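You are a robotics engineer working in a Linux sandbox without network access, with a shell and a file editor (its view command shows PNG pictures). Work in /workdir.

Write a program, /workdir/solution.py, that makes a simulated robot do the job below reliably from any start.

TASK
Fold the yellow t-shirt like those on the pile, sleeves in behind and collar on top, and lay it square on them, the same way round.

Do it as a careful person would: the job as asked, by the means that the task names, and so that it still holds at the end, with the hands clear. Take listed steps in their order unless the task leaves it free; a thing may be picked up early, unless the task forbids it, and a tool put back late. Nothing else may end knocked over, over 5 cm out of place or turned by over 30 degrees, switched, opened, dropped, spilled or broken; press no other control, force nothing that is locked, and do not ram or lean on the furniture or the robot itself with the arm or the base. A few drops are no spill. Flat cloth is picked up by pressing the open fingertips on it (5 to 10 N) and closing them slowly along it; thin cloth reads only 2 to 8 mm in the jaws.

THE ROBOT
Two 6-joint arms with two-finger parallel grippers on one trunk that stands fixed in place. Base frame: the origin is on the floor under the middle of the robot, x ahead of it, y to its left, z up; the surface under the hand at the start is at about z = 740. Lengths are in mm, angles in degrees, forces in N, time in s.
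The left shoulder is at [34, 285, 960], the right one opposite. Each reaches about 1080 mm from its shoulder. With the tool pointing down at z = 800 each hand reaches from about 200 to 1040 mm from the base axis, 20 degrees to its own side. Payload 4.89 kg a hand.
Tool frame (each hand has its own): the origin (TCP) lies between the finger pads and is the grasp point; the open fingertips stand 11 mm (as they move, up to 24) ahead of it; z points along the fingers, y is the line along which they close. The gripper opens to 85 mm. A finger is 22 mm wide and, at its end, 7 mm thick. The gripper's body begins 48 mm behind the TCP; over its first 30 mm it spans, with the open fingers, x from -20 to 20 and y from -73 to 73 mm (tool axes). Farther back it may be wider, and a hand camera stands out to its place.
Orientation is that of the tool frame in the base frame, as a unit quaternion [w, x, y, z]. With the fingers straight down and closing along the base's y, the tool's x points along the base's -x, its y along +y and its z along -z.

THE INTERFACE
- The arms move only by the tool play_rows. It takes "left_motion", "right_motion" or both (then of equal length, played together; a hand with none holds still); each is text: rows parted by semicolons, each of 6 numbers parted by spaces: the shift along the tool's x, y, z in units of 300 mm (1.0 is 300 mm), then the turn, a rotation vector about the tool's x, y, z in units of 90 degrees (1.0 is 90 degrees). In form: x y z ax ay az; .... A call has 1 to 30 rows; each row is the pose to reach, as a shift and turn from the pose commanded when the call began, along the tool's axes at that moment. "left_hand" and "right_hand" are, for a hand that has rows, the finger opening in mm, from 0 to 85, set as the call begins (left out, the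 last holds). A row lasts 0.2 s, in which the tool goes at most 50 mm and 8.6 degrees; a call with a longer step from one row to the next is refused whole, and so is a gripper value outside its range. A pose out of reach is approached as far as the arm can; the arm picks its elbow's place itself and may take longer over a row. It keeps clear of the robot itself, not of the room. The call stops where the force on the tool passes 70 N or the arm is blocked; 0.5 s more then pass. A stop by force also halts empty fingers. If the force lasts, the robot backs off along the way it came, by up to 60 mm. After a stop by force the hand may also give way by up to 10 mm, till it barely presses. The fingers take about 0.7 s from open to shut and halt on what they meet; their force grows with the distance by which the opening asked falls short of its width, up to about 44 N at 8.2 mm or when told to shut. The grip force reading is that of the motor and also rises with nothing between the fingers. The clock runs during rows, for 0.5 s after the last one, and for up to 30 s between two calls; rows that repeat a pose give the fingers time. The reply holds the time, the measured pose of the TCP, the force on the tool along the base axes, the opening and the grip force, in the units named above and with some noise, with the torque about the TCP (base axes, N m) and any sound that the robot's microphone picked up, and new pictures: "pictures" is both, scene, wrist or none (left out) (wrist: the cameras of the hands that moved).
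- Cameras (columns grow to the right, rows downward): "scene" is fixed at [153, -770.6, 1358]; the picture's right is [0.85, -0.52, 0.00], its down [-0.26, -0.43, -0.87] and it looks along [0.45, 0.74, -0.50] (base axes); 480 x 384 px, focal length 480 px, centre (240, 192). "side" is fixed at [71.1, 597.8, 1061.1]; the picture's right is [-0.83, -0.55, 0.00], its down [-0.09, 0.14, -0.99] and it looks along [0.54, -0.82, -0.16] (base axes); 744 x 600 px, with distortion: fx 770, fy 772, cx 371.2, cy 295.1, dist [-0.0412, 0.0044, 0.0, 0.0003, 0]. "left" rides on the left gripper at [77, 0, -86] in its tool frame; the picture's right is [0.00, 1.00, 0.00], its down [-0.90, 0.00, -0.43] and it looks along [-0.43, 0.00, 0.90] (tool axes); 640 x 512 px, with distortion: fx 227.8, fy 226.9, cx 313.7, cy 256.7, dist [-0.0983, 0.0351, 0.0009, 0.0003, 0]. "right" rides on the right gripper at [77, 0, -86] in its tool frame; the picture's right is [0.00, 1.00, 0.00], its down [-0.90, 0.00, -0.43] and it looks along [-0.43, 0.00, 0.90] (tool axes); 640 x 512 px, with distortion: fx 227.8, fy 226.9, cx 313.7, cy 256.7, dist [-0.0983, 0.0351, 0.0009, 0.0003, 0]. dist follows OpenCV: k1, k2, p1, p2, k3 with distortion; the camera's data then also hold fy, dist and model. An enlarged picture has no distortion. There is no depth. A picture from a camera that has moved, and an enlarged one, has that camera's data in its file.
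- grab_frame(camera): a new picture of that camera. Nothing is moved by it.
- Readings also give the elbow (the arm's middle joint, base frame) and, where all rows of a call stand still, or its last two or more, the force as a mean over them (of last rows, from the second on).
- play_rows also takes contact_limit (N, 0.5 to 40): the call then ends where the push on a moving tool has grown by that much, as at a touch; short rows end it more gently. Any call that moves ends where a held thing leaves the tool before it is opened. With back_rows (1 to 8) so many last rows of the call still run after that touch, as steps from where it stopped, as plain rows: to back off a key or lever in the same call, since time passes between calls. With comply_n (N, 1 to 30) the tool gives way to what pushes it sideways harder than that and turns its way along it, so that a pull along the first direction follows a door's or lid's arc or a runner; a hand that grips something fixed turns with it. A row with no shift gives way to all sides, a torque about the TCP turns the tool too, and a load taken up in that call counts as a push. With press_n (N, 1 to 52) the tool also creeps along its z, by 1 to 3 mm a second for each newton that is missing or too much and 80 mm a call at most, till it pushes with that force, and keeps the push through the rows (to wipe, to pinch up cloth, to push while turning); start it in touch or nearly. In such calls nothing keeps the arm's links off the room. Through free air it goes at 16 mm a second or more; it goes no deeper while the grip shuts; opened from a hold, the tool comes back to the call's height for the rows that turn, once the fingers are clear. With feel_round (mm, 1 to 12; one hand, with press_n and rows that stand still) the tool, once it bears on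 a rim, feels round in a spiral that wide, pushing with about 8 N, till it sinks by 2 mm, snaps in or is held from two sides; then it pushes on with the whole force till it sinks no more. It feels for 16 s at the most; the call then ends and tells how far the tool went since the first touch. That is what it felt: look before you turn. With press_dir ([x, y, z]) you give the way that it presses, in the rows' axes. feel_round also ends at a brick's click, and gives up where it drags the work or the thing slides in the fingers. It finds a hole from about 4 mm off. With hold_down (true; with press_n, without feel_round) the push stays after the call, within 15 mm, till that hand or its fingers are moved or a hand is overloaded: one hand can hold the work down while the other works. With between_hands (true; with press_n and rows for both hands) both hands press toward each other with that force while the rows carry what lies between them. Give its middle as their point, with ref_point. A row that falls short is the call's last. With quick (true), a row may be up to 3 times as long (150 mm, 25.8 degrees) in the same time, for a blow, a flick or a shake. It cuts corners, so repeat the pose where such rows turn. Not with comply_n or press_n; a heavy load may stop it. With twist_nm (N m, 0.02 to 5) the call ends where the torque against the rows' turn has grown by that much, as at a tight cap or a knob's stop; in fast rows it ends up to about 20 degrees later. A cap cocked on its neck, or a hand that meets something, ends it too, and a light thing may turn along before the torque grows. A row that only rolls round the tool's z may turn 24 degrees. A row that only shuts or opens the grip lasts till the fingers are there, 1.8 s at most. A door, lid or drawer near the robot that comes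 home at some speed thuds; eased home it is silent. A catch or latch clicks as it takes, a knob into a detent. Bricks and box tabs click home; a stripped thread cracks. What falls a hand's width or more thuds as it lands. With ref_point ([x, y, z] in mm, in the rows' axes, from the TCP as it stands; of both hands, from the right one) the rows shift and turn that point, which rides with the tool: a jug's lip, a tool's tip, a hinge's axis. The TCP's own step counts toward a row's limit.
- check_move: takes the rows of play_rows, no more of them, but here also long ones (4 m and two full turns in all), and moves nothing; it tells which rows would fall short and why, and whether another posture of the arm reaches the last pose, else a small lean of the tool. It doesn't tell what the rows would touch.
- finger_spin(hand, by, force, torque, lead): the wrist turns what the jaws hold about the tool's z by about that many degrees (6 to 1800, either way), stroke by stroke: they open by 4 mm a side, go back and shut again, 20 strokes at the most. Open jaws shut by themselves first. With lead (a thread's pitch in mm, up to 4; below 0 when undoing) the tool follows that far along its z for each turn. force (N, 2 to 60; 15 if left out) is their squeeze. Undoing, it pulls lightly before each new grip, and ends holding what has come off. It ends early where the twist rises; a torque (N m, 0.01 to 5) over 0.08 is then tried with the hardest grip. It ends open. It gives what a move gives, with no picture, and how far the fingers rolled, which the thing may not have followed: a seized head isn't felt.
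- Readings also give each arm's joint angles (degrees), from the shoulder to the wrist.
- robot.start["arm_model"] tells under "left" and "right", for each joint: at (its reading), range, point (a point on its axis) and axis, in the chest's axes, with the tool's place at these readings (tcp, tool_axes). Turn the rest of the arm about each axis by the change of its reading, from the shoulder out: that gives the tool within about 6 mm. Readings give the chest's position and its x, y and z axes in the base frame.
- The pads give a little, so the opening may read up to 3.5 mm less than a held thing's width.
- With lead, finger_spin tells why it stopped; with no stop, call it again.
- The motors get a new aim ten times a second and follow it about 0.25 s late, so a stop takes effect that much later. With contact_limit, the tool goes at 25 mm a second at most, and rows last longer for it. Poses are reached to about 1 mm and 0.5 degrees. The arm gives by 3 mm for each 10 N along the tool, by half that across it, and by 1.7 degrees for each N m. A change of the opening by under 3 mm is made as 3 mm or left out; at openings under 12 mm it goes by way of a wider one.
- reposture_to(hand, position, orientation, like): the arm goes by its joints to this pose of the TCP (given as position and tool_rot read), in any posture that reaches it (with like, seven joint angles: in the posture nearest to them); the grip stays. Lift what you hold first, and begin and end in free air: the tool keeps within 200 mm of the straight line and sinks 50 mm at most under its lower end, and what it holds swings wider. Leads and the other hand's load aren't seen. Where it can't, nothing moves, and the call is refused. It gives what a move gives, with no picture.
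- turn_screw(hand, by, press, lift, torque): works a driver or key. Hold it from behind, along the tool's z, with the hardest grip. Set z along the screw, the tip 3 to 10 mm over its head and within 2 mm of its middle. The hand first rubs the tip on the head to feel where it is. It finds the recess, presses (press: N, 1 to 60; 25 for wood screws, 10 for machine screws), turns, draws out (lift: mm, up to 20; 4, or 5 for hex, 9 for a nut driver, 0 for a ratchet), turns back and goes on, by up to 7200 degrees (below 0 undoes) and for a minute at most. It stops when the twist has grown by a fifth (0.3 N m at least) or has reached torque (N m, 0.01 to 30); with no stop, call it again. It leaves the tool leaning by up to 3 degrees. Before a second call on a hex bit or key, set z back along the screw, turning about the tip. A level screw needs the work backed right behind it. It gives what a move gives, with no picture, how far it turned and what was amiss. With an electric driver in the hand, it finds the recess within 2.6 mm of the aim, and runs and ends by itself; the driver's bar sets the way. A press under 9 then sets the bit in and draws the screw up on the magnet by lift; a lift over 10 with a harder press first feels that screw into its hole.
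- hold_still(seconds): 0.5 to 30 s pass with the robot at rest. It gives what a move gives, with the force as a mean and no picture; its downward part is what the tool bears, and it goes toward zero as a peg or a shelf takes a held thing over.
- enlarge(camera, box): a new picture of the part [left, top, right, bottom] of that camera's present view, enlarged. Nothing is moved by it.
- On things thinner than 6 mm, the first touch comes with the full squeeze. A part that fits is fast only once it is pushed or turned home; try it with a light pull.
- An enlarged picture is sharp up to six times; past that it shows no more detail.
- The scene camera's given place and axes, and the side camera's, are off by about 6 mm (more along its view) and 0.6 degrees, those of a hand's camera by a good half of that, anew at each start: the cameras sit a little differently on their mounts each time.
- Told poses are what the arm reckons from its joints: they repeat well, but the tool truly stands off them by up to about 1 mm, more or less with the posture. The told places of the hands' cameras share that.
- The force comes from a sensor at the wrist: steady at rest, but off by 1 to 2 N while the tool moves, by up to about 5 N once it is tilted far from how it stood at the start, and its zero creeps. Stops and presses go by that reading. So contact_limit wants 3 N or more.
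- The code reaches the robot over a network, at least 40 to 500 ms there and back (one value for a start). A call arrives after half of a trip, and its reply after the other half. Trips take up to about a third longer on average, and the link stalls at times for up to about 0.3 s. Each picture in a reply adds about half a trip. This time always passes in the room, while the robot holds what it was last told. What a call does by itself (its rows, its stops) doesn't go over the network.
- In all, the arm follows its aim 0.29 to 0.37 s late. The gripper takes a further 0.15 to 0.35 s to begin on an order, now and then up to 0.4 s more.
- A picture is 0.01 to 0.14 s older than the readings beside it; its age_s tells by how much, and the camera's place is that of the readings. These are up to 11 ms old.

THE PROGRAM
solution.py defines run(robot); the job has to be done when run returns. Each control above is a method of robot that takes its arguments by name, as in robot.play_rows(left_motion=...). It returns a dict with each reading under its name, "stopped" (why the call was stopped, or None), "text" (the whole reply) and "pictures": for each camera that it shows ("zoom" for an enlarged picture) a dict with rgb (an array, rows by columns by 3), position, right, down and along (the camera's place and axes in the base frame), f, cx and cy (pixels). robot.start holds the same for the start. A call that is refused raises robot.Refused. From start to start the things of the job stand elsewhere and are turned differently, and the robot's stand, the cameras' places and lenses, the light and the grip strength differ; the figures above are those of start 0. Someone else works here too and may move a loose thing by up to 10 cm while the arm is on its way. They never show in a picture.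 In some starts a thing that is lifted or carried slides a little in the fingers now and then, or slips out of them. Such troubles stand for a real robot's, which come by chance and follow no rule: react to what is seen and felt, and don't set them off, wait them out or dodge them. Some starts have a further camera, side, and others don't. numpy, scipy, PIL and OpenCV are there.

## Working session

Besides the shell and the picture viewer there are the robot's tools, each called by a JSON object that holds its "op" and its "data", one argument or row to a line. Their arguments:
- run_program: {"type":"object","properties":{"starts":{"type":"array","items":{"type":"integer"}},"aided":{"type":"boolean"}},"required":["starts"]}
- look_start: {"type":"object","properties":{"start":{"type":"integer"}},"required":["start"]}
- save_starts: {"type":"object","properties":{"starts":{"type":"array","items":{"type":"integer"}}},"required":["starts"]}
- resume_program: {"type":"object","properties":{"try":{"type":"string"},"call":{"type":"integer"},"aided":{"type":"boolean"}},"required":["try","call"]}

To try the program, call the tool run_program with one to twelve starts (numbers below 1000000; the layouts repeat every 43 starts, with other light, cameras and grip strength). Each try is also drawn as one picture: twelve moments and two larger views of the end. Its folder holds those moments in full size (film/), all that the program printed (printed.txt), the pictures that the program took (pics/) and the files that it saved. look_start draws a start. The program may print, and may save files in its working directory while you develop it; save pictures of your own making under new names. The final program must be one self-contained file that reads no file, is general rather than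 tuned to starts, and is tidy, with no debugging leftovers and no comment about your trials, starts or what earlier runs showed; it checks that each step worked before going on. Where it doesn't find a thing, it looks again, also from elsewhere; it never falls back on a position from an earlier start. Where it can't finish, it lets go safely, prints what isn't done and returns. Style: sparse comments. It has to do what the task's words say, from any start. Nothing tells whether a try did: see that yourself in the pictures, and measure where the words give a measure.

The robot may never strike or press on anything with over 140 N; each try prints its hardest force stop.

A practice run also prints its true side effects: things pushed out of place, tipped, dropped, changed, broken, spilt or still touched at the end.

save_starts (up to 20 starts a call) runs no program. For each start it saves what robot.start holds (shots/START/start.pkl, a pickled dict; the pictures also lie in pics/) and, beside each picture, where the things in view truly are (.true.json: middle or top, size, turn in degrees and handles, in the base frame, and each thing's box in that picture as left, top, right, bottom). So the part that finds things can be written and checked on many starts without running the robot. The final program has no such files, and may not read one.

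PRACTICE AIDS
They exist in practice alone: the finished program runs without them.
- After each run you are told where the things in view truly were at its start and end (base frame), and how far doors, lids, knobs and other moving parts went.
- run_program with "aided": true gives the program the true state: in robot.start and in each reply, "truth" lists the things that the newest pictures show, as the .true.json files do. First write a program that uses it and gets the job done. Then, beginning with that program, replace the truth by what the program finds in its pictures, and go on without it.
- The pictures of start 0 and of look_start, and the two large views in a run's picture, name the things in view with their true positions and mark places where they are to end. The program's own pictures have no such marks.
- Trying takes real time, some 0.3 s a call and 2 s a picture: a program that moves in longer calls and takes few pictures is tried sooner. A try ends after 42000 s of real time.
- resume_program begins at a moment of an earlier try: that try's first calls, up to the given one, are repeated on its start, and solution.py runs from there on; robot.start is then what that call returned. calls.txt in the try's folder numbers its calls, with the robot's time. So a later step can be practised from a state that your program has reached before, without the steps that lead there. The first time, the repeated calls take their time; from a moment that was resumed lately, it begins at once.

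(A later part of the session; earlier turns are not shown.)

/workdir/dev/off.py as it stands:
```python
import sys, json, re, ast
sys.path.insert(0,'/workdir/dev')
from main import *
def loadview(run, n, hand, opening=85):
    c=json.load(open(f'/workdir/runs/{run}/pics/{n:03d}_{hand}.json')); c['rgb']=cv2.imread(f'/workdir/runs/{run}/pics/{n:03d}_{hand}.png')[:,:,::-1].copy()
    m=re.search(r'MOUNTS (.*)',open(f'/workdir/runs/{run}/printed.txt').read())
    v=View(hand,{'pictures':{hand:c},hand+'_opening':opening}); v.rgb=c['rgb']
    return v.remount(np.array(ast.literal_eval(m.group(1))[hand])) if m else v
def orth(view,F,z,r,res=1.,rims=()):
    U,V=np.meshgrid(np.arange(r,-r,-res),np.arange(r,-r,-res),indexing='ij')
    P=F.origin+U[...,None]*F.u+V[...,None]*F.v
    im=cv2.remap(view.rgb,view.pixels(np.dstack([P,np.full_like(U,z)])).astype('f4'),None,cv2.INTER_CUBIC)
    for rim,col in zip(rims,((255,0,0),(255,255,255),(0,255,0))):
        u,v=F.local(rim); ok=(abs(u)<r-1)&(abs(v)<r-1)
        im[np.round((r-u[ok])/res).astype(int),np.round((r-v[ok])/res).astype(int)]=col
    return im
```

{"op": "run_program", "data": {
  "starts": [42,81,124,1003,2047,3111,4260,5319,6402,7555,8688,9721]
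}}

```text
start 42: the program ran to its end; ended at 133 s after 49 calls; force stops 0; side effects: none; picture: runs/020_start42/film.png
truly, at the start (base frame, mm): yellow t-shirt middle [618.0, 33.0, 742.0], its own corners (two of the hem, then the upper outer ends) [[376.0, -118.0, 742.0], [398.0, 215.0, 742.0], [749.0, 277.0, 743.0], [716.0, -226.0, 743.0]], the middle of its top edge [820.0, 20.0, 742.0], 100% lying open; folded blue t-shirt middle [550.0, -468.0, 771.0], turned -110.0 degrees; folded grey t-shirt middle [559.0, -470.0, 750.0], turned -112.0 degrees
truly, at the end (base frame, mm): yellow t-shirt middle [538.0, -465.0, 794.0], its own corners (two of the hem, then the upper outer ends) [[636.0, -469.0, 785.0], [590.0, -532.0, 787.0], [600.0, -445.0, 792.0], [553.0, -512.0, 802.0]], the middle of its top edge [654.0, -500.0, 783.0], 30% lying open; folded blue t-shirt middle [550.0, -468.0, 771.0], turned -110.0 degrees; folded grey t-shirt middle [559.0, -470.0, 750.0], turned -112.0 degrees

start 81: the program ran to its end; ended at 139 s after 49 calls; force stops 0; side effects: none; picture: runs/020_start81/film.png
truly, at the start (base frame, mm): yellow t-shirt middle [686.0, -101.0, 742.0], its own corners (two of the hem, then the upper outer ends) [[505.0, -322.0, 742.0], [419.0, 0.0, 742.0], [732.0, 173.0, 743.0], [862.0, -315.0, 743.0]], the middle of its top edge [882.0, -48.0, 742.0], 100% lying open; folded blue t-shirt middle [635.0, -582.0, 771.0], turned -72.0 degrees; folded grey t-shirt middle [643.0, -576.0, 750.0], turned -74.0 degrees
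truly, at the end (base frame, mm): yellow t-shirt middle [617.0, -593.0, 797.0], its own corners (two of the hem, then the upper outer ends) [[662.0, -515.0, 784.0], [706.0, -611.0, 783.0], [633.0, -544.0, 807.0], [674.0, -610.0, 804.0]], the middle of its top edge [711.0, -569.0, 783.0], 27% lying open; folded blue t-shirt middle [634.0, -582.0, 771.0], turned -72.0 degrees; folded grey t-shirt middle [643.0, -576.0, 750.0], turned -74.0 degrees

start 124: the program ran to its end; ended at 141 s after 50 calls; force stops 0; side effects: none; picture: runs/020_start124/film.png
truly, at the start (base frame, mm): yellow t-shirt middle [686.0, -101.0, 742.0], its own corners (two of the hem, then the upper outer ends) [[505.0, -321.0, 742.0], [419.0, 0.0, 742.0], [731.0, 173.0, 743.0], [862.0, -315.0, 743.0]], the middle of its top edge [882.0, -48.0, 742.0], 100% lying open; folded blue t-shirt middle [635.0, -581.0, 771.0], turned -72.0 degrees; folded grey t-shirt middle [643.0, -575.0, 750.0], turned -74.0 degrees
truly, at the end (base frame, mm): yellow t-shirt middle [598.0, -593.0, 798.0], its own corners (two of the hem, then the upper outer ends) [[656.0, -541.0, 785.0], [676.0, -601.0, 786.0], [616.0, -540.0, 800.0], [654.0, -620.0, 804.0]], the middle of its top edge [701.0, -560.0, 784.0], 26% lying open; folded blue t-shirt middle [635.0, -581.0, 771.0], turned -72.0 degrees; folded grey t-shirt middle [643.0, -575.0, 750.0], turned -74.0 degrees

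start 1003: the program ran to its end; ended at 141 s after 50 calls; force stops 0; side effects: none; picture: runs/020_start1003/film.png
truly, at the start (base frame, mm): yellow t-shirt middle [598.0, 34.0, 742.0], its own corners (two of the hem, then the upper outer ends) [[352.0, -111.0, 742.0], [383.0, 221.0, 742.0], [727.0, 274.0, 741.0], [690.0, -226.0, 743.0]], the middle of its top edge [799.0, 17.0, 742.0], 100% lying open; folded blue t-shirt middle [604.0, -394.0, 771.0], turned -92.0 degrees; folded grey t-shirt middle [614.0, -391.0, 750.0], turned -94.0 degrees
truly, at the end (base frame, mm): yellow t-shirt middle [584.0, -391.0, 795.0], its own corners (two of the hem, then the upper outer ends) [[663.0, -356.0, 788.0], [652.0, -460.0, 791.0], [626.0, -356.0, 793.0], [624.0, -432.0, 799.0]], the middle of its top edge [707.0, -389.0, 783.0], 30% lying open; folded blue t-shirt middle [604.0, -394.0, 771.0], turned -92.0 degrees; folded grey t-shirt middle [614.0, -391.0, 750.0], turned -94.0 degrees

start 2047: the program ran to its end; ended at 137 s after 50 calls; force stops 0; side effects: none; picture: runs/020_start2047/film.png
truly, at the start (base frame, mm): yellow t-shirt middle [588.0, -32.0, 742.0], its own corners (two of the hem, then the upper outer ends) [[364.0, -209.0, 742.0], [348.0, 124.0, 742.0], [690.0, 226.0, 743.0], [714.0, -278.0, 743.0]], the middle of its top edge [790.0, -22.0, 742.0], 100% lying open; folded blue t-shirt middle [648.0, -449.0, 771.0], turned -116.0 degrees; folded grey t-shirt middle [657.0, -445.0, 750.0], turned -119.0 degrees
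truly, at the end (base frame, mm): yellow t-shirt middle [638.0, -442.0, 794.0], its own corners (two of the hem, then the upper outer ends) [[721.0, -459.0, 789.0], [688.0, -523.0, 798.0], [689.0, -413.0, 793.0], [651.0, -496.0, 795.0]], the middle of its top edge [738.0, -493.0, 783.0], 29% lying open; folded blue t-shirt middle [648.0, -449.0, 771.0], turned -116.0 degrees; folded grey t-shirt middle [657.0, -445.0, 750.0], turned -119.0 degrees

start 3111: the program ran to its end; ended at 155 s after 50 calls; force stops 0; side effects: none; picture: runs/020_start3111/film.png
truly, at the start (base frame, mm): yellow t-shirt middle [698.0, 112.0, 742.0], its own corners (two of the hem, then the upper outer ends) [[452.0, -32.0, 742.0], [482.0, 299.0, 742.0], [835.0, 353.0, 743.0], [789.0, -149.0, 743.0]], the middle of its top edge [900.0, 94.0, 742.0], 100% lying open; folded blue t-shirt middle [541.0, -356.0, 771.0], turned -103.0 degrees; folded grey t-shirt middle [551.0, -358.0, 750.0], turned -106.0 degrees
truly, at the end (base frame, mm): yellow t-shirt middle [524.0, -350.0, 795.0], its own corners (two of the hem, then the upper outer ends) [[613.0, -338.0, 789.0], [607.0, -401.0, 786.0], [569.0, -312.0, 796.0], [547.0, -401.0, 804.0]], the middle of its top edge [637.0, -380.0, 783.0], 29% lying open; folded blue t-shirt middle [541.0, -356.0, 771.0], turned -103.0 degrees; folded grey t-shirt middle [551.0, -358.0, 750.0], turned -106.0 degrees

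start 4260: the program ran to its end; ended at 135 s after 50 calls; force stops 0; side effects: none; picture: runs/020_start4260/film.png
truly, at the start (base frame, mm): yellow t-shirt middle [551.0, 34.0, 742.0], its own corners (two of the hem, then the upper outer ends) [[347.0, -166.0, 742.0], [297.0, 163.0, 742.0], [626.0, 300.0, 743.0], [702.0, -199.0, 743.0]], the middle of its top edge [751.0, 64.0, 742.0], 100% lying open; folded blue t-shirt middle [597.0, -353.0, 771.0], turned -118.0 degrees; folded grey t-shirt middle [605.0, -351.0, 750.0], turned -121.0 degrees
truly, at the end (base frame, mm): yellow t-shirt middle [585.0, -346.0, 793.0], its own corners (two of the hem, then the upper outer ends) [[662.0, -348.0, 795.0], [614.0, -428.0, 787.0], [651.0, -335.0, 794.0], [614.0, -405.0, 800.0]], the middle of its top edge [700.0, -405.0, 783.0], 32% lying open; folded blue t-shirt middle [597.0, -353.0, 771.0], turned -118.0 degrees; folded grey t-shirt middle [605.0, -351.0, 750.0], turned -121.0 degrees

start 5319: the program ran to its end; ended at 144 s after 49 calls; force stops 0; side effects: none; picture: runs/020_start5319/film.png
truly, at the start (base frame, mm): yellow t-shirt middle [553.0, 132.0, 742.0], its own corners (two of the hem, then the upper outer ends) [[293.0, 14.0, 742.0], [358.0, 341.0, 742.0], [714.0, 357.0, 743.0], [616.0, -138.0, 743.0]], the middle of its top edge [751.0, 93.0, 742.0], 100% lying open; folded blue t-shirt middle [453.0, -339.0, 771.0], turned -101.0 degrees; folded grey t-shirt middle [463.0, -342.0, 750.0], turned -104.0 degrees
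truly, at the end (base frame, mm): yellow t-shirt middle [437.0, -334.0, 794.0], its own corners (two of the hem, then the upper outer ends) [[523.0, -300.0, 790.0], [526.0, -386.0, 792.0], [481.0, -298.0, 794.0], [452.0, -387.0, 797.0]], the middle of its top edge [555.0, -362.0, 783.0], 29% lying open; folded blue t-shirt middle [453.0, -339.0, 771.0], turned -101.0 degrees; folded grey t-shirt middle [463.0, -342.0, 750.0], turned -104.0 degrees

start 6402: the program ran to its end; ended at 153 s after 50 calls; force stops 0; side effects: none; picture: runs/020_start6402/film.png
truly, at the start (base frame, mm): yellow t-shirt middle [686.0, -101.0, 742.0], its own corners (two of the hem, then the upper outer ends) [[505.0, -322.0, 742.0], [419.0, 0.0, 742.0], [732.0, 173.0, 743.0], [862.0, -315.0, 743.0]], the middle of its top edge [882.0, -48.0, 742.0], 100% lying open; folded blue t-shirt middle [635.0, -582.0, 771.0], turned -72.0 degrees; folded grey t-shirt middle [643.0, -576.0, 750.0], turned -74.0 degrees
truly, at the end (base frame, mm): yellow t-shirt middle [608.0, -593.0, 796.0], its own corners (two of the hem, then the upper outer ends) [[660.0, -529.0, 787.0], [675.0, -620.0, 786.0], [631.0, -548.0, 795.0], [679.0, -590.0, 794.0]], the middle of its top edge [727.0, -549.0, 783.0], 30% lying open; folded blue t-shirt middle [635.0, -582.0, 771.0], turned -72.0 degrees; folded grey t-shirt middle [643.0, -576.0, 750.0], turned -74.0 degrees

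start 7555: the program ran to its end; ended at 137 s after 49 calls; force stops 0; side effects: none; picture: runs/020_start7555/film.png
truly, at the start (base frame, mm): yellow t-shirt middle [553.0, 132.0, 742.0], its own corners (two of the hem, then the upper outer ends) [[293.0, 14.0, 742.0], [358.0, 341.0, 742.0], [714.0, 357.0, 743.0], [616.0, -137.0, 743.0]], the middle of its top edge [751.0, 93.0, 742.0], 100% lying open; folded blue t-shirt middle [453.0, -339.0, 771.0], turned -101.0 degrees; folded grey t-shirt middle [463.0, -342.0, 750.0], turned -104.0 degrees
truly, at the end (base frame, mm): yellow t-shirt middle [437.0, -337.0, 794.0], its own corners (two of the hem, then the upper outer ends) [[532.0, -300.0, 786.0], [506.0, -430.0, 787.0], [481.0, -306.0, 797.0], [471.0, -390.0, 801.0]], the middle of its top edge [554.0, -366.0, 783.0], 30% lying open; folded blue t-shirt middle [453.0, -339.0, 771.0], turned -101.0 degrees; folded grey t-shirt middle [463.0, -342.0, 750.0], turned -104.0 degrees

start 8688: the program ran to its end; ended at 132 s after 48 calls; force stops 0; side effects: none; picture: runs/020_start8688/film.png
truly, at the start (base frame, mm): yellow t-shirt middle [594.0, -41.0, 742.0], its own corners (two of the hem, then the upper outer ends) [[328.0, -143.0, 742.0], [413.0, 179.0, 742.0], [769.0, 173.0, 742.0], [640.0, -314.0, 743.0]], the middle of its top edge [790.0, -93.0, 742.0], 100% lying open; folded blue t-shirt middle [437.0, -464.0, 771.0], turned -85.0 degrees; folded grey t-shirt middle [448.0, -454.0, 750.0], turned -88.0 degrees
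truly, at the end (base frame, mm): yellow t-shirt middle [421.0, -465.0, 794.0], its own corners (two of the hem, then the upper outer ends) [[506.0, -421.0, 786.0], [515.0, -487.0, 789.0], [449.0, -417.0, 791.0], [458.0, -511.0, 795.0]], the middle of its top edge [539.0, -456.0, 783.0], 28% lying open; folded blue t-shirt middle [437.0, -464.0, 771.0], turned -85.0 degrees; folded grey t-shirt middle [448.0, -454.0, 750.0], turned -88.0 degrees

start 9721: the program ran to its end; ended at 142 s after 50 calls; force stops 0; side effects: none; picture: runs/020_start9721/film.png
truly, at the start (base frame, mm): yellow t-shirt middle [551.0, 34.0, 742.0], its own corners (two of the hem, then the upper outer ends) [[347.0, -166.0, 742.0], [297.0, 163.0, 742.0], [626.0, 300.0, 743.0], [702.0, -199.0, 743.0]], the middle of its top edge [751.0, 64.0, 742.0], 100% lying open; folded blue t-shirt middle [597.0, -353.0, 771.0], turned -118.0 degrees; folded grey t-shirt middle [605.0, -351.0, 750.0], turned -121.0 degrees
truly, at the end (base frame, mm): yellow t-shirt middle [585.0, -344.0, 793.0], its own corners (two of the hem, then the upper outer ends) [[675.0, -348.0, 786.0], [661.0, -405.0, 788.0], [640.0, -312.0, 794.0], [598.0, -415.0, 796.0]], the middle of its top edge [688.0, -407.0, 783.0], 28% lying open; folded blue t-shirt middle [597.0, -353.0, 771.0], turned -118.0 degrees; folded grey t-shirt middle [605.0, -351.0, 750.0], turned -121.0 degrees
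```

```bash
cd /workdir && cat dev/judge.py; ls runs | tail -15; ls runs/019_start38
```

```text
from off import *
import glob,os
R=sys.argv[1]; ims=[]
for a in sys.argv[2:]:
    k,x,y,yaw=map(int,a.split(',')); run=f'{R}_start{k}'
    ns=sorted(int(os.path.basename(f)[:3]) for f in glob.glob(f'/workdir/runs/{run}/pics/*_right.json'))
    z={n:json.load(open(f'/workdir/runs/{run}/pics/{n:03d}_right.json'))['position'][2] for n in ns}
    i=[j for j,n in enumerate(ns) if j and z[n]<1060][0]
    m=calibrate([loadview(run,n,h) for n in ns[i-1:i+2] for h in HANDS])
    v=loadview(run,ns[-1],'right').remount(m['right']); F=Frame((x,y),yaw+90.5)
    rim=TopView([v],View.yellow,(x,y),797).rims()[0]; o=Outline(rim,F.yaw); u,w=F.local(rim)
    print(k,'size %.0f x %.0f (pile 229 x 189)  edges off: fold %+.0f collar %+.0f right %+.0f left %+.0f  turn %+.1f  collar off middle %+.0f  sticks out %.0f'%(
        np.ptp(o.axes.local(rim)[0]),np.ptp(o.axes.local(rim)[1]),-u.min()-114.5,u.max()-114.5,-w.min()-94.5,w.max()-94.5,wrap(o.axes.yaw-F.yaw),o.axes.local(o.neck)[1],o.overhang()),open(f'/workdir/runs/{run}/printed.txt').read().strip()[:150])
    c=[F(114.5*a,94.5*b) for a,b in((1,1),(1,-1),(-1,-1),(-1,1),(1,1))]
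    im=orth(v,F,797,160,2/3,[np.zeros((1,2)),np.vstack([np.linspace(p,q,150) for p,q in zip(c,c[1:])])])
    cv2.putText(im,str(k),(5,25),0,0.8,(255,255,255),2); ims.append(im[:480,:480])
while len(ims)%4: ims.append(ims[0]*0)
cv2.imwrite('/tmp/s.png',np.vstack([np.hstack(ims[i:i+4]) for i in range(0,len(ims),4)])[:,:,::-1])
019_start39
019_start40
019_start41
020_start1003
020_start124
020_start2047
020_start3111
020_start42
020_start4260
020_start5319
020_start6402
020_start7555
020_start81
020_start8688
020_start9721
calls.txt
film
film.png
pics
printed.txt
solution.py
```

```bash
cd /workdir/dev && python judge.py 020 42,550,-468,-110 81,634,-582,-72 124,635,-581,-72 1003,604,-394,-92 2047,648,-449,-116 3111,541,-356,-103 4260,597,-353,-118 5319,453,-339,-101 6402,635,-582,-72 7555,453,-339,-101 8688,437,-464,-85 9721,597,-353,-118
```

```text
42 size 232 x 190 (pile 229 x 189)  edges off: fold +3 collar -1 right +2 left -1  turn -1.6  collar off middle -4  sticks out 5 
81 size 218 x 196 (pile 229 x 189)  edges off: fold +6 collar -18 right +9 left -3  turn -1.7  collar off middle -4  sticks out 8 
124 size 217 x 189 (pile 229 x 189)  edges off: fold +16 collar -30 right -0 left -0  turn +0.8  collar off middle +7  sticks out 3 
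1003 size 232 x 199 (pile 229 x 189)  edges off: fold +8 collar -5 right +2 left +7  turn +0.3  collar off middle +7  sticks out 7 
2047 size 221 x 190 (pile 229 x 189)  edges off: fold -1 collar -4 right -0 left +2  turn -3.2  collar off middle +2  sticks out 6 
3111 size 230 x 191 (pile 229 x 189)  edges off: fold +6 collar -7 right +0 left +3  turn -2.1  collar off middle -5  sticks out 3 
4260 size 245 x 198 (pile 229 x 189)  edges off: fold +9 collar +7 right +2 left +7  turn -1.3  collar off middle -4  sticks out 4 
5319 size 230 x 184 (pile 229 x 189)  edges off: fold +4 collar -4 right -3 left -1  turn -0.9  collar off middle -2  sticks out 5 
6402 size 236 x 195 (pile 229 x 189)  edges off: fold +14 collar -7 right +4 left +3  turn +0.1  collar off middle +2  sticks out 6 
7555 size 234 x 199 (pile 229 x 189)  edges off: fold +8 collar +0 right +9 left +5  turn -2.7  collar off middle +6  sticks out 5 
8688 size 228 x 187 (pile 229 x 189)  edges off: fold +5 collar -4 right -2 left -0  turn -1.1  collar off middle +1  sticks out 3 
9721 size 231 x 191 (pile 229 x 189)  edges off: fold +3 collar -1 right -4 left +5  turn +0.7  collar off middle -3  sticks out 7 
```

View /tmp/s.png

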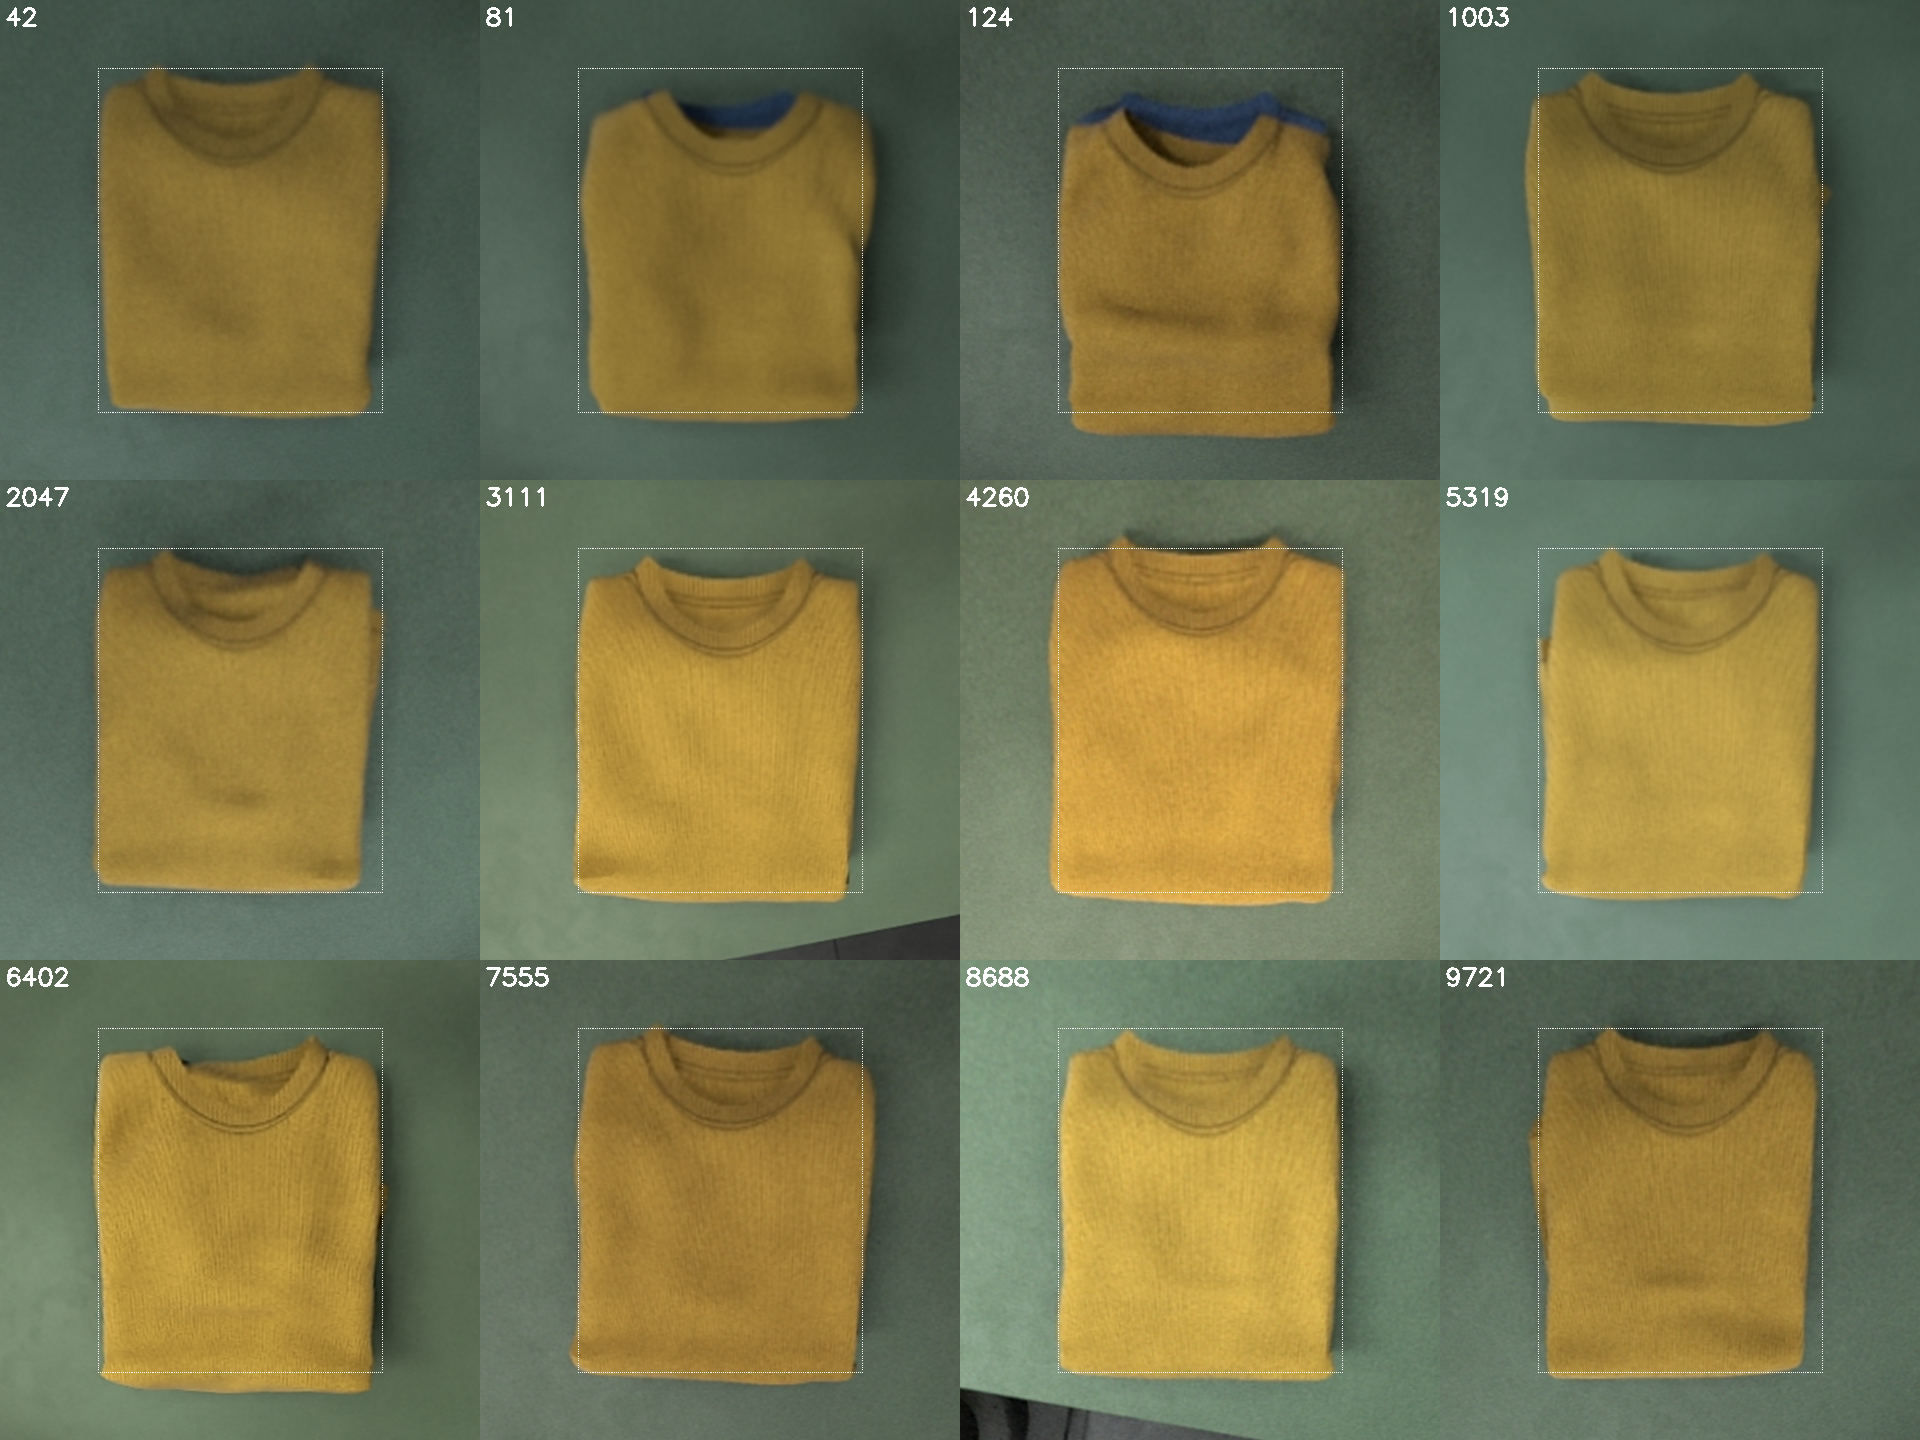

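View /workdir/runs/020_start124/film.png

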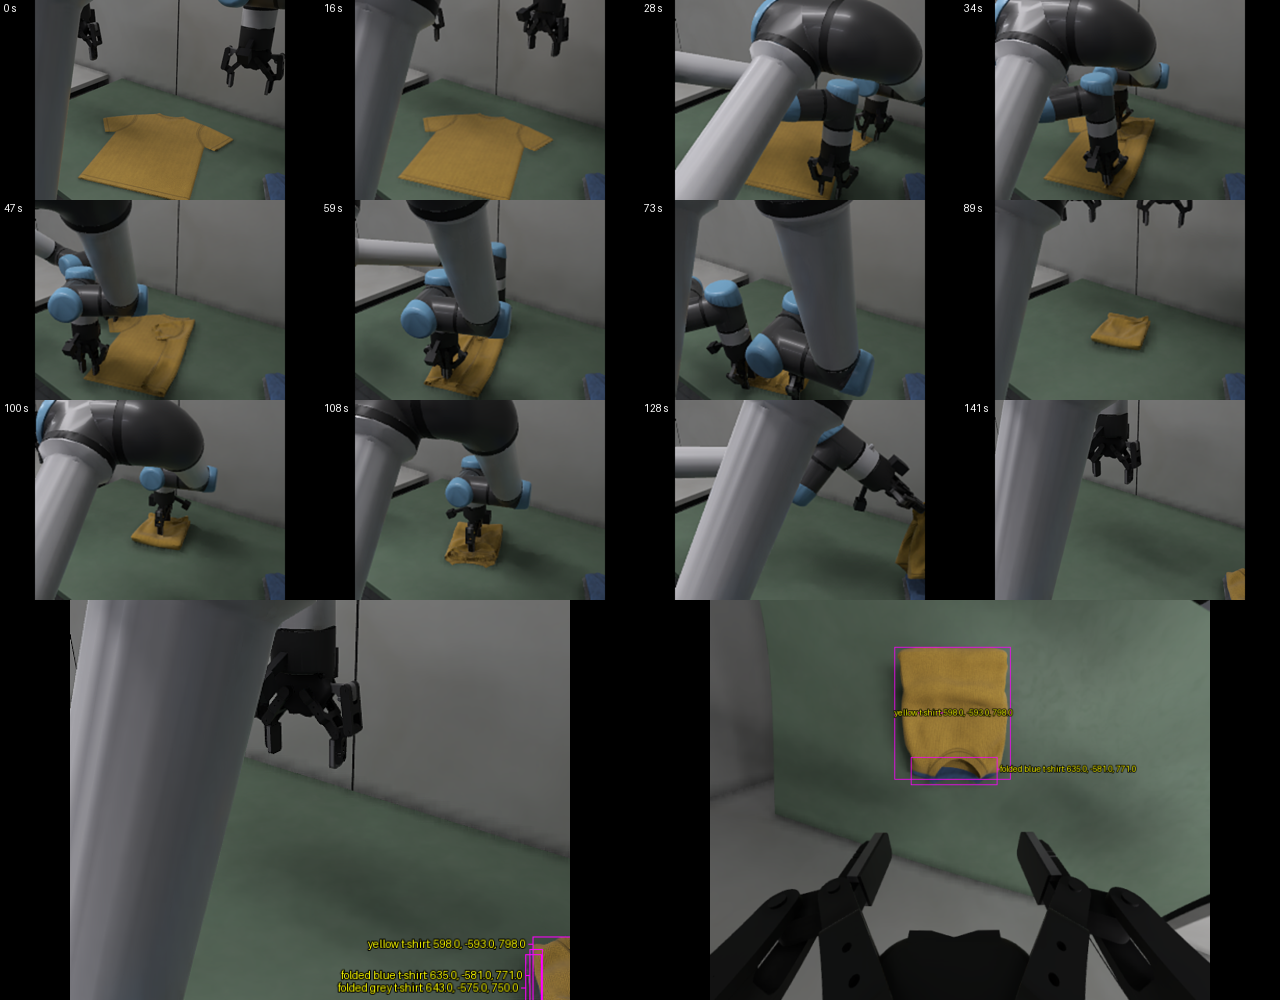

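```bash
cd /workdir && cut -c1-220 runs/020_start124/calls.txt | tail -22; ls runs/020_start124/pics | tail -20; cat dev/dry.py; cat dev/dbg.py; cat dev/x18.py; cat dev/off.py; cat dev/ed.py
```

```text
29 82.0 s play_rows
30 83.4 s play_rows
31 85.3 s play_rows
32 89.5 s play_rows
33 91.0 s play_rows
34 94.6 s play_rows
35 98.7 s play_rows
36 100.1 s play_rows
37 101.6 s play_rows
38 104.7 s play_rows
39 107.7 s play_rows
40 108.8 s play_rows
41 112.7 s play_rows
42 117.2 s play_rows
43 119.0 s play_rows
44 121.1 s play_rows
45 128.0 s play_rows
46 129.4 s play_rows
47 132.9 s play_rows
48 134.9 s play_rows
49 136.8 s play_rows
50 140.6 s play_rows
049_left.json
049_left.png
049_right.json
049_right.png
057_left.json
057_left.png
057_right.json
057_right.png
058_left.json
058_left.png
058_right.json
058_right.png
064_left.json
064_left.png
064_right.json
064_right.png
069_left.json
069_left.png
069_right.json
069_right.png
import sys,pickle,traceback,glob,json
sys.path.insert(0,'/workdir/dev')
import numpy as np, main as M
from main import *
import kin
S0=pickle.load(open('/workdir/shots/0/start.pkl','rb'))
def fastgap(L,R):
    A,B=kin.chain('left',*L),kin.chain('right',*R); n=list(A)
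    a0=np.array([A[k][0] for k in n]);a1=np.array([A[k][1] for k in n]);r=np.array([A[k][2] for k in n])
    b0=np.array([B[k][0] for k in n]);u=np.array([B[k][1] for k in n])-b0
    P=a0[:,None]+np.linspace(0,1,25)[None,:,None]*(a1-a0)[:,None]
    D=P[:,:,None]-b0; k=np.clip((D*u).sum(-1)/(u*u).sum(-1),0,1)
    d=np.linalg.norm(D-k[...,None]*u,axis=-1).min(1)-r[:,None]-r
    i,j=np.unravel_index(d.argmin(),d.shape); return round(d[i,j]),n[i],n[j]
def poly(F,pts):
    P=np.array([F(*p) for p in pts]); out=[]
    for a,b in zip(P,np.roll(P,-1,0)): out+=list(np.linspace(a,b,int(np.linalg.norm(b-a)/4)+2)[:-1])
    return np.array(out)
FLAT=[(0,165),(262,165),(252,205),(345,255),(412,150),(436,65),(444,55),(434,0)]
STRIP=[(0,87),(428,89),(436,65),(444,55),(434,0)]
PACK=[(0,88),(207,88),(215,65),(223,55),(213,0)]
def shape(l,r): return l+[(u,-v) for u,v in r[::-1][1:]]
class Robot:
    Refused=KeyError
    def __init__(s):
        s.start={k:v for k,v in S0.items() if k!='pictures'}; s.r=dict(s.start); s.log={}; s.tag=''
    def play_rows(s,**o):
        r=dict(s.r); r['stopped']=None; P={}
        for h in HANDS:
            w,x,y,z=r[h+'_tool_rot']; R=Rotation.from_quat([x,y,z,w]).as_matrix(); p=np.array(r[h+'_position'],float)
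            rows=np.array([[float(n) for n in t.split()] for t in o[h+'_motion'].split(';')]) if h+'_motion' in o else np.zeros((1,6))
            d=np.diff(np.vstack([np.zeros(6),rows]),axis=0)
            assert np.linalg.norm(d[:,:3],axis=1).max()*300<50
            P[h]=[(p+R@q[:3]*300,R@Rotation.from_rotvec(q[3:]*90,degrees=True).as_matrix()) for q in rows]
            r[h+'_position']=P[h][-1][0]; r[h+'_tool_rot']=np.roll(Rotation.from_matrix(P[h][-1][1]).as_quat(),1)
            if h+'_hand' in o: r[h+'_opening']=max(o[h+'_hand'],3)
            r[h+'_contact_force']=[0,0,8]
        names=[f.name for f in traceback.extract_stack() if f.name not in('move','play','play_rows','shift','stay','<module>','trial','<lambda>','<listcomp>','carry','travel','mapstar','worker','run','_bootstrap','_launch','__init__','_Popen','start','_repopulate_pool_static','_repopulate_pool','Pool')]
        tag='/'.join(names)+s.tag
        for i in range(max(map(len,P.values()))):
            Q=[P[h][min(i,len(P[h])-1)] for h in HANDS]; Q=[(p+TIP*R[:,2],R) for p,R in Q]
            g=fastgap(*Q)+(np.round(Q[0][0]).astype(int).tolist(),np.round(Q[1][0]).astype(int).tolist())
            s.log[tag]=min(s.log.get(tag,(999,)),g)
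        s.r=r; return r
def trial(a):
    c,yaw,pc,pyaw=a
    rb=Robot(); job=Job(rb); F=Frame(Frame(c,yaw)(-231,0),yaw)
    st={'rim':poly(F,shape(FLAT,FLAT)),'F':F}
    class TV:
        def __init__(s,*a,**k): pass
        def rims(s): return [st['rim']]
    M.TopView=TV; M.calibrate=lambda v:job.mounts
    job.views=lambda hands=HANDS:[None]*len(hands)
    job.shirt_has_moved=job.pile_has_moved=lambda *a:False
    def wrapm(name,post):
        old=getattr(job,name)
        def f(*a,**k):
            if name=='fold_side': rb.tag=str(a[0])
            r=old(*a,**k); post(*a); return r
        setattr(job,name,f)
    def sided(side,*a):
        st['F']=Frame(st['F'](0,side*(15 if side<0 else -10)),yaw); st['rim']=poly(st['F'],shape(FLAT if side<0 else STRIP,STRIP))
    wrapm('fold_side',sided)
    def spun(t): st['rim']=poly(Frame(t(-111,0),t.yaw),shape(PACK,PACK))
    wrapm('spin',spun)
    try:
        job.find_shirt()
        job.look_from(Frame(LOOKOUTS[0],0),400); job.look_down(Frame(np.add(pc,(0,200)),0),TABLE+340); job.look_down(Frame(pc,0),TABLE+280)
        job.pile=Outline(poly(Frame(Frame(pc,pyaw)(-108,0),pyaw),[(u*216/223,v) for u,v in shape(PACK,PACK)]),pyaw); job.pile_top=782
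        job.fold_sides(); rb.tag=''
        def hemmed(*a): st['rim']=poly(Frame(st['F'](207,0),yaw),shape(PACK,PACK))
        wrapm('fold_over',hemmed)
        job.fold_hem(); job.stack(); job.look_down(job.pile.middle,1030)
    except Trouble as e: rb.log['TROUBLE '+str(e)+' '+traceback.extract_tb(e.__traceback__)[1].name]=(-99,)
    return rb.log
def known():
    out=[]
    for k in range(30):
        th={}
        for f in glob.glob(f'/workdir/shots/{k}/pics/*.true.json'):
            for t in json.load(open(f))['things']: th[t['name']]=t
        y=th['yellow t-shirt']; b=th['folded blue t-shirt']
        out.append((y['centre'][:2],round(heading(np.array(y['neck'])-y['centre'])),b['centre'][:2],b['yaw']+90))
    return out
if __name__=='__main__':
    from multiprocessing import Pool
    K=known(); rng=np.random.default_rng(1); A=list(K)
    for n in range(int(sys.argv[1])):
        c,y,pc,py=K[n%30]; d=rng.uniform(-35,35,2)
        A.append((np.round(c+d).tolist(),round(np.clip(y+rng.uniform(-18,18),-30,33)),np.round(pc+d+rng.uniform(-15,15,2)).tolist(),round(np.clip(py+rng.uniform(-15,15),-35,33))))
    R=Pool(4).map(trial,A)
    for tag in dict.fromkeys(t for r in R for t in r):
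        v=sorted((r[tag],i) for i,r in enumerate(R) if tag in r)
        if v[0][0][0]<55:
            print(tag,'n<20:',sum(g[0]<20 for g,_ in v),'n<35:',sum(g[0]<35 for g,_ in v),'known',[(i,g[:3]) for g,i in v if i<30][:3])
            for g,i in v[:2]: print('      ',g,A[i])

# ======== development only
import time, pickle, traceback
T0 = time.time(); NPIC = [0]; TRUTH = {}
KEY = {(496,-127):0,(561,61):1,(594,-41):2,(551,34):3,(546,-40):4,(684,58):5,(674,49):6,(669,-69):7,(576,52):8,(540,-65):9,(533,-178):10,(522,-49):11,(549,24):12,(524,-53):13,(598,34):14,(698,112):15,(566,-70):16,(502,41):17,(621,43):18,(536,-22):19,(593,-4):20,(600,-8):21,(625,218):22,(553,45):23,(667,120):24,(584,30):25,(588,-32):26,(625,42):27,(625,-3):28,(603,-46):29}
def note(reply):
    for t in reply.get('truth') or []: TRUTH[t['name'].split()[-2]] = t
def layout():
    c = TRUTH['yellow']['centre']
    return KEY[min(KEY, key=lambda q: np.hypot(q[0] - c[0], q[1] - c[1]))]
def log(A, tag):
    r = A.reply
    print(tag, 't=%.1f' % r['clock'], r['stopped'] or '', *['| %s p=%s F=%s o=%s g=%s tilt=%d' % (h[0], np.round(A.pose(h)[0]).astype(int).tolist(), np.round(r[h + '_contact_force']).astype(int).tolist(), r[h + '_opening'], r[h + '_grasp_force'], np.degrees(np.arccos(min(1, -A.pose(h)[1][2, 2])))) for h in HANDS])
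_play = Arms.play
def play(self, rows, grip=None, **o):
    try: _play(self, rows, grip, **o)
    finally:
        note(self.reply)
        log(self, '  ' + '/'.join(f.name for f in traceback.extract_stack()[-4:-1] if f.name not in ('move', 'stay', 'run')))
Arms.play = play
def save(tag, rgb):
    NPIC[0] += 1
    cv2.imwrite('d%02d_%s.jpg' % (NPIC[0], tag), np.ascontiguousarray(rgb[:, :, ::-1]), [1, 92])
def ortho(job, hand, tag, F, z, r=280, rims=()):
    view = job.views([hand])[0]
    U, V = np.meshgrid(np.arange(r, -r, -1.), np.arange(r, -r, -1.), indexing='ij')
    P = F.origin + U[..., None] * F.u + V[..., None] * F.v
    im = cv2.remap(np.ascontiguousarray(job.arms.reply['pictures'][hand]['rgb']), view.pixels(np.dstack([P, np.full_like(U, z)])).astype('f4'), None, cv2.INTER_CUBIC)
    for rim, col in zip(rims, ((255, 0, 0), (255, 255, 255))):
        u, v = F.local(rim[::3]); ok = (abs(u) < r - 1) & (abs(v) < r - 1)
        im[np.round(r - u[ok]).astype(int), np.round(r - v[ok]).astype(int)] = col
    save(tag, im)
def loc(F, p):
    return np.round(np.stack(F.local(np.array(p, float)), -1)).astype(int).tolist()
def show(tag, o, F=None):
    print(tag, 'origin', o.axes.origin.round(1), 'yaw %.1f endyaw %.1f L %.1f W %.1f endW %.1f over %.1f neck' % (o.axes.yaw, wrap(o.end.yaw - o.axes.yaw), o.length, o.width, o.end_width, o.overhang()), loc(o.axes, o.neck), 'real %d' % (time.time() - T0))
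    sh = TRUTH.get('yellow'); F = F or o.axes
    if sh: print('   TRUE', tag, 'corners', loc(F, sh['corners']), 'own', loc(F, sh['own_corners']), [int(c[2]) for c in sh['own_corners']], 'neck', loc(F, sh['neck']), 'top', sh['top_z'], sh['lies_open'])
def zoom(job, tag, F, u0, u1, w, z0, z1, camera='side'):
    cam = job.arms.robot.start['pictures'].get(camera)
    if cam is None: return
    d = np.array([at(F(a, b), z) for a in (u0, u1) for b in (-w, w) for z in (z0, z1)]) - cam['position']
    a, b = cam['cx'] + cam['f'] * (d @ cam['right']) / (d @ cam['along']), cam['cy'] + cam['f'] * (d @ cam['down']) / (d @ cam['along'])
    h, w = cam['rgb'].shape[:2]
    try: save(tag, job.arms.robot.enlarge(camera=camera, box=[int(max(0, a.min())), int(max(0, b.min())), int(min(w, a.max())), int(min(h, b.max()))])['pictures']['zoom']['rgb'])
    except Exception as e: print('zoom failed')
def after(name, extra):
    old = getattr(Job, name)
    def new(self, *a, **k):
        try: return old(self, *a, **k)
        finally: extra(self)
    setattr(Job, name, new)
def seen(job):
    show('SEEN', job.shirt); ortho(job, 'right', 'seen', Frame(job.shirt.middle.origin, wrap(job.shirt.middle.yaw, 180)), 746, 280, [job.shirt.rim])
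def piled(job):
    p = job.pile
    print('PILE', p.middle.origin.round(1), 'yaw %.1f L %.1f W %.1f top %.1f' % (p.axes.yaw, p.length, p.width, job.pile_top), *(['ERR', loc(Frame(TRUTH['blue']['centre'], p.axes.yaw), p.middle.origin), round(p.axes.yaw - TRUTH['blue']['yaw'] - 90, 1)] if 'blue' in TRUTH else []))
def stacked(job):
    print('OFFSET', loc(job.pile.middle, job.shirt.middle.origin), round(job.shirt.axes.yaw - job.pile.axes.yaw, 1))
    show('END', job.shirt, Frame(TRUTH['blue']['centre'], TRUTH['blue']['yaw'] + 90) if 'blue' in TRUTH else None)
    ortho(job, 'right', 'end', job.pile.middle, job.pile_top + 12, 170, [job.shirt.rim, job.pile.rim])
after('find_shirt', lambda j: (print('MOUNTS', {h: m.round(2).tolist() for h, m in j.mounts.items()}), seen(j)))
after('see_shirt', seen); after('see_pack', seen); after('find_pile', piled); after('check_stack', stacked)
def oblique(job, tag):
    o = job.pile.middle
    job.travel({'right': (at(o(50, 0), 1030), down(0)), 'left': (at(o.origin + [40, 340], 850), turn([1, 0, 0], -50) @ down(-90))}, grip=OPEN)
    save(tag, job.arms.robot.enlarge(camera='left', box=[180, 160, 450, 330])['pictures']['zoom']['rgb'][::-1, ::-1])
_differs = TopView.differs_from
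def differs(self, rim, by=12):
    worst = max([b for b in range(3, 60, 3) if _differs(self, rim, b)], default=0)
    print('   DIFF %s %d of %d' % (traceback.extract_stack()[-3].name, worst, by))
    return _differs(self, rim, by)
TopView.differs_from = differs
_run = run
def run(robot):
    note(robot.start)
    print('VARIANT', layout() if TRUTH else '')
    try: _run(robot)
    except Exception: print('FAILED', traceback.format_exc()[-900:])
    print(' ' * 3000)
import sys, json, re, ast
sys.path.insert(0,'/workdir/dev')
from main import *
def loadview(run, n, hand, opening=85):
    c=json.load(open(f'/workdir/runs/{run}/pics/{n:03d}_{hand}.json')); c['rgb']=cv2.imread(f'/workdir/runs/{run}/pics/{n:03d}_{hand}.png')[:,:,::-1].copy()
    m=re.search(r'MOUNTS (.*)',open(f'/workdir/runs/{run}/printed.txt').read())
    v=View(hand,{'pictures':{hand:c},hand+'_opening':opening}); v.rgb=c['rgb']
    return v.remount(np.array(ast.literal_eval(m.group(1))[hand])) if m else v
def orth(view,F,z,r,res=1.,rims=()):
    U,V=np.meshgrid(np.arange(r,-r,-res),np.arange(r,-r,-res),indexing='ij')
    P=F.origin+U[...,None]*F.u+V[...,None]*F.v
    im=cv2.remap(view.rgb,view.pixels(np.dstack([P,np.full_like(U,z)])).astype('f4'),None,cv2.INTER_CUBIC)
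    for rim,col in zip(rims,((255,0,0),(255,255,255),(0,255,0))):
        u,v=F.local(rim); ok=(abs(u)<r-1)&(abs(v)<r-1)
        im[np.round((r-u[ok])/res).astype(int),np.round((r-v[ok])/res).astype(int)]=col
    return im
s=open('/workdir/dev/main.py').read()
def rep(a,b):
    global s
    assert s.count(a)==1,(s.count(a),a)
    s=s.replace(a,b)
def between(a,b,new):
    global s
    i=s.index(a); j=s.index(b,i) if b else len(s)
    s=s[:i]+new+s[j:]
def done(): open('/workdir/dev/main.py','w').write(s)
```

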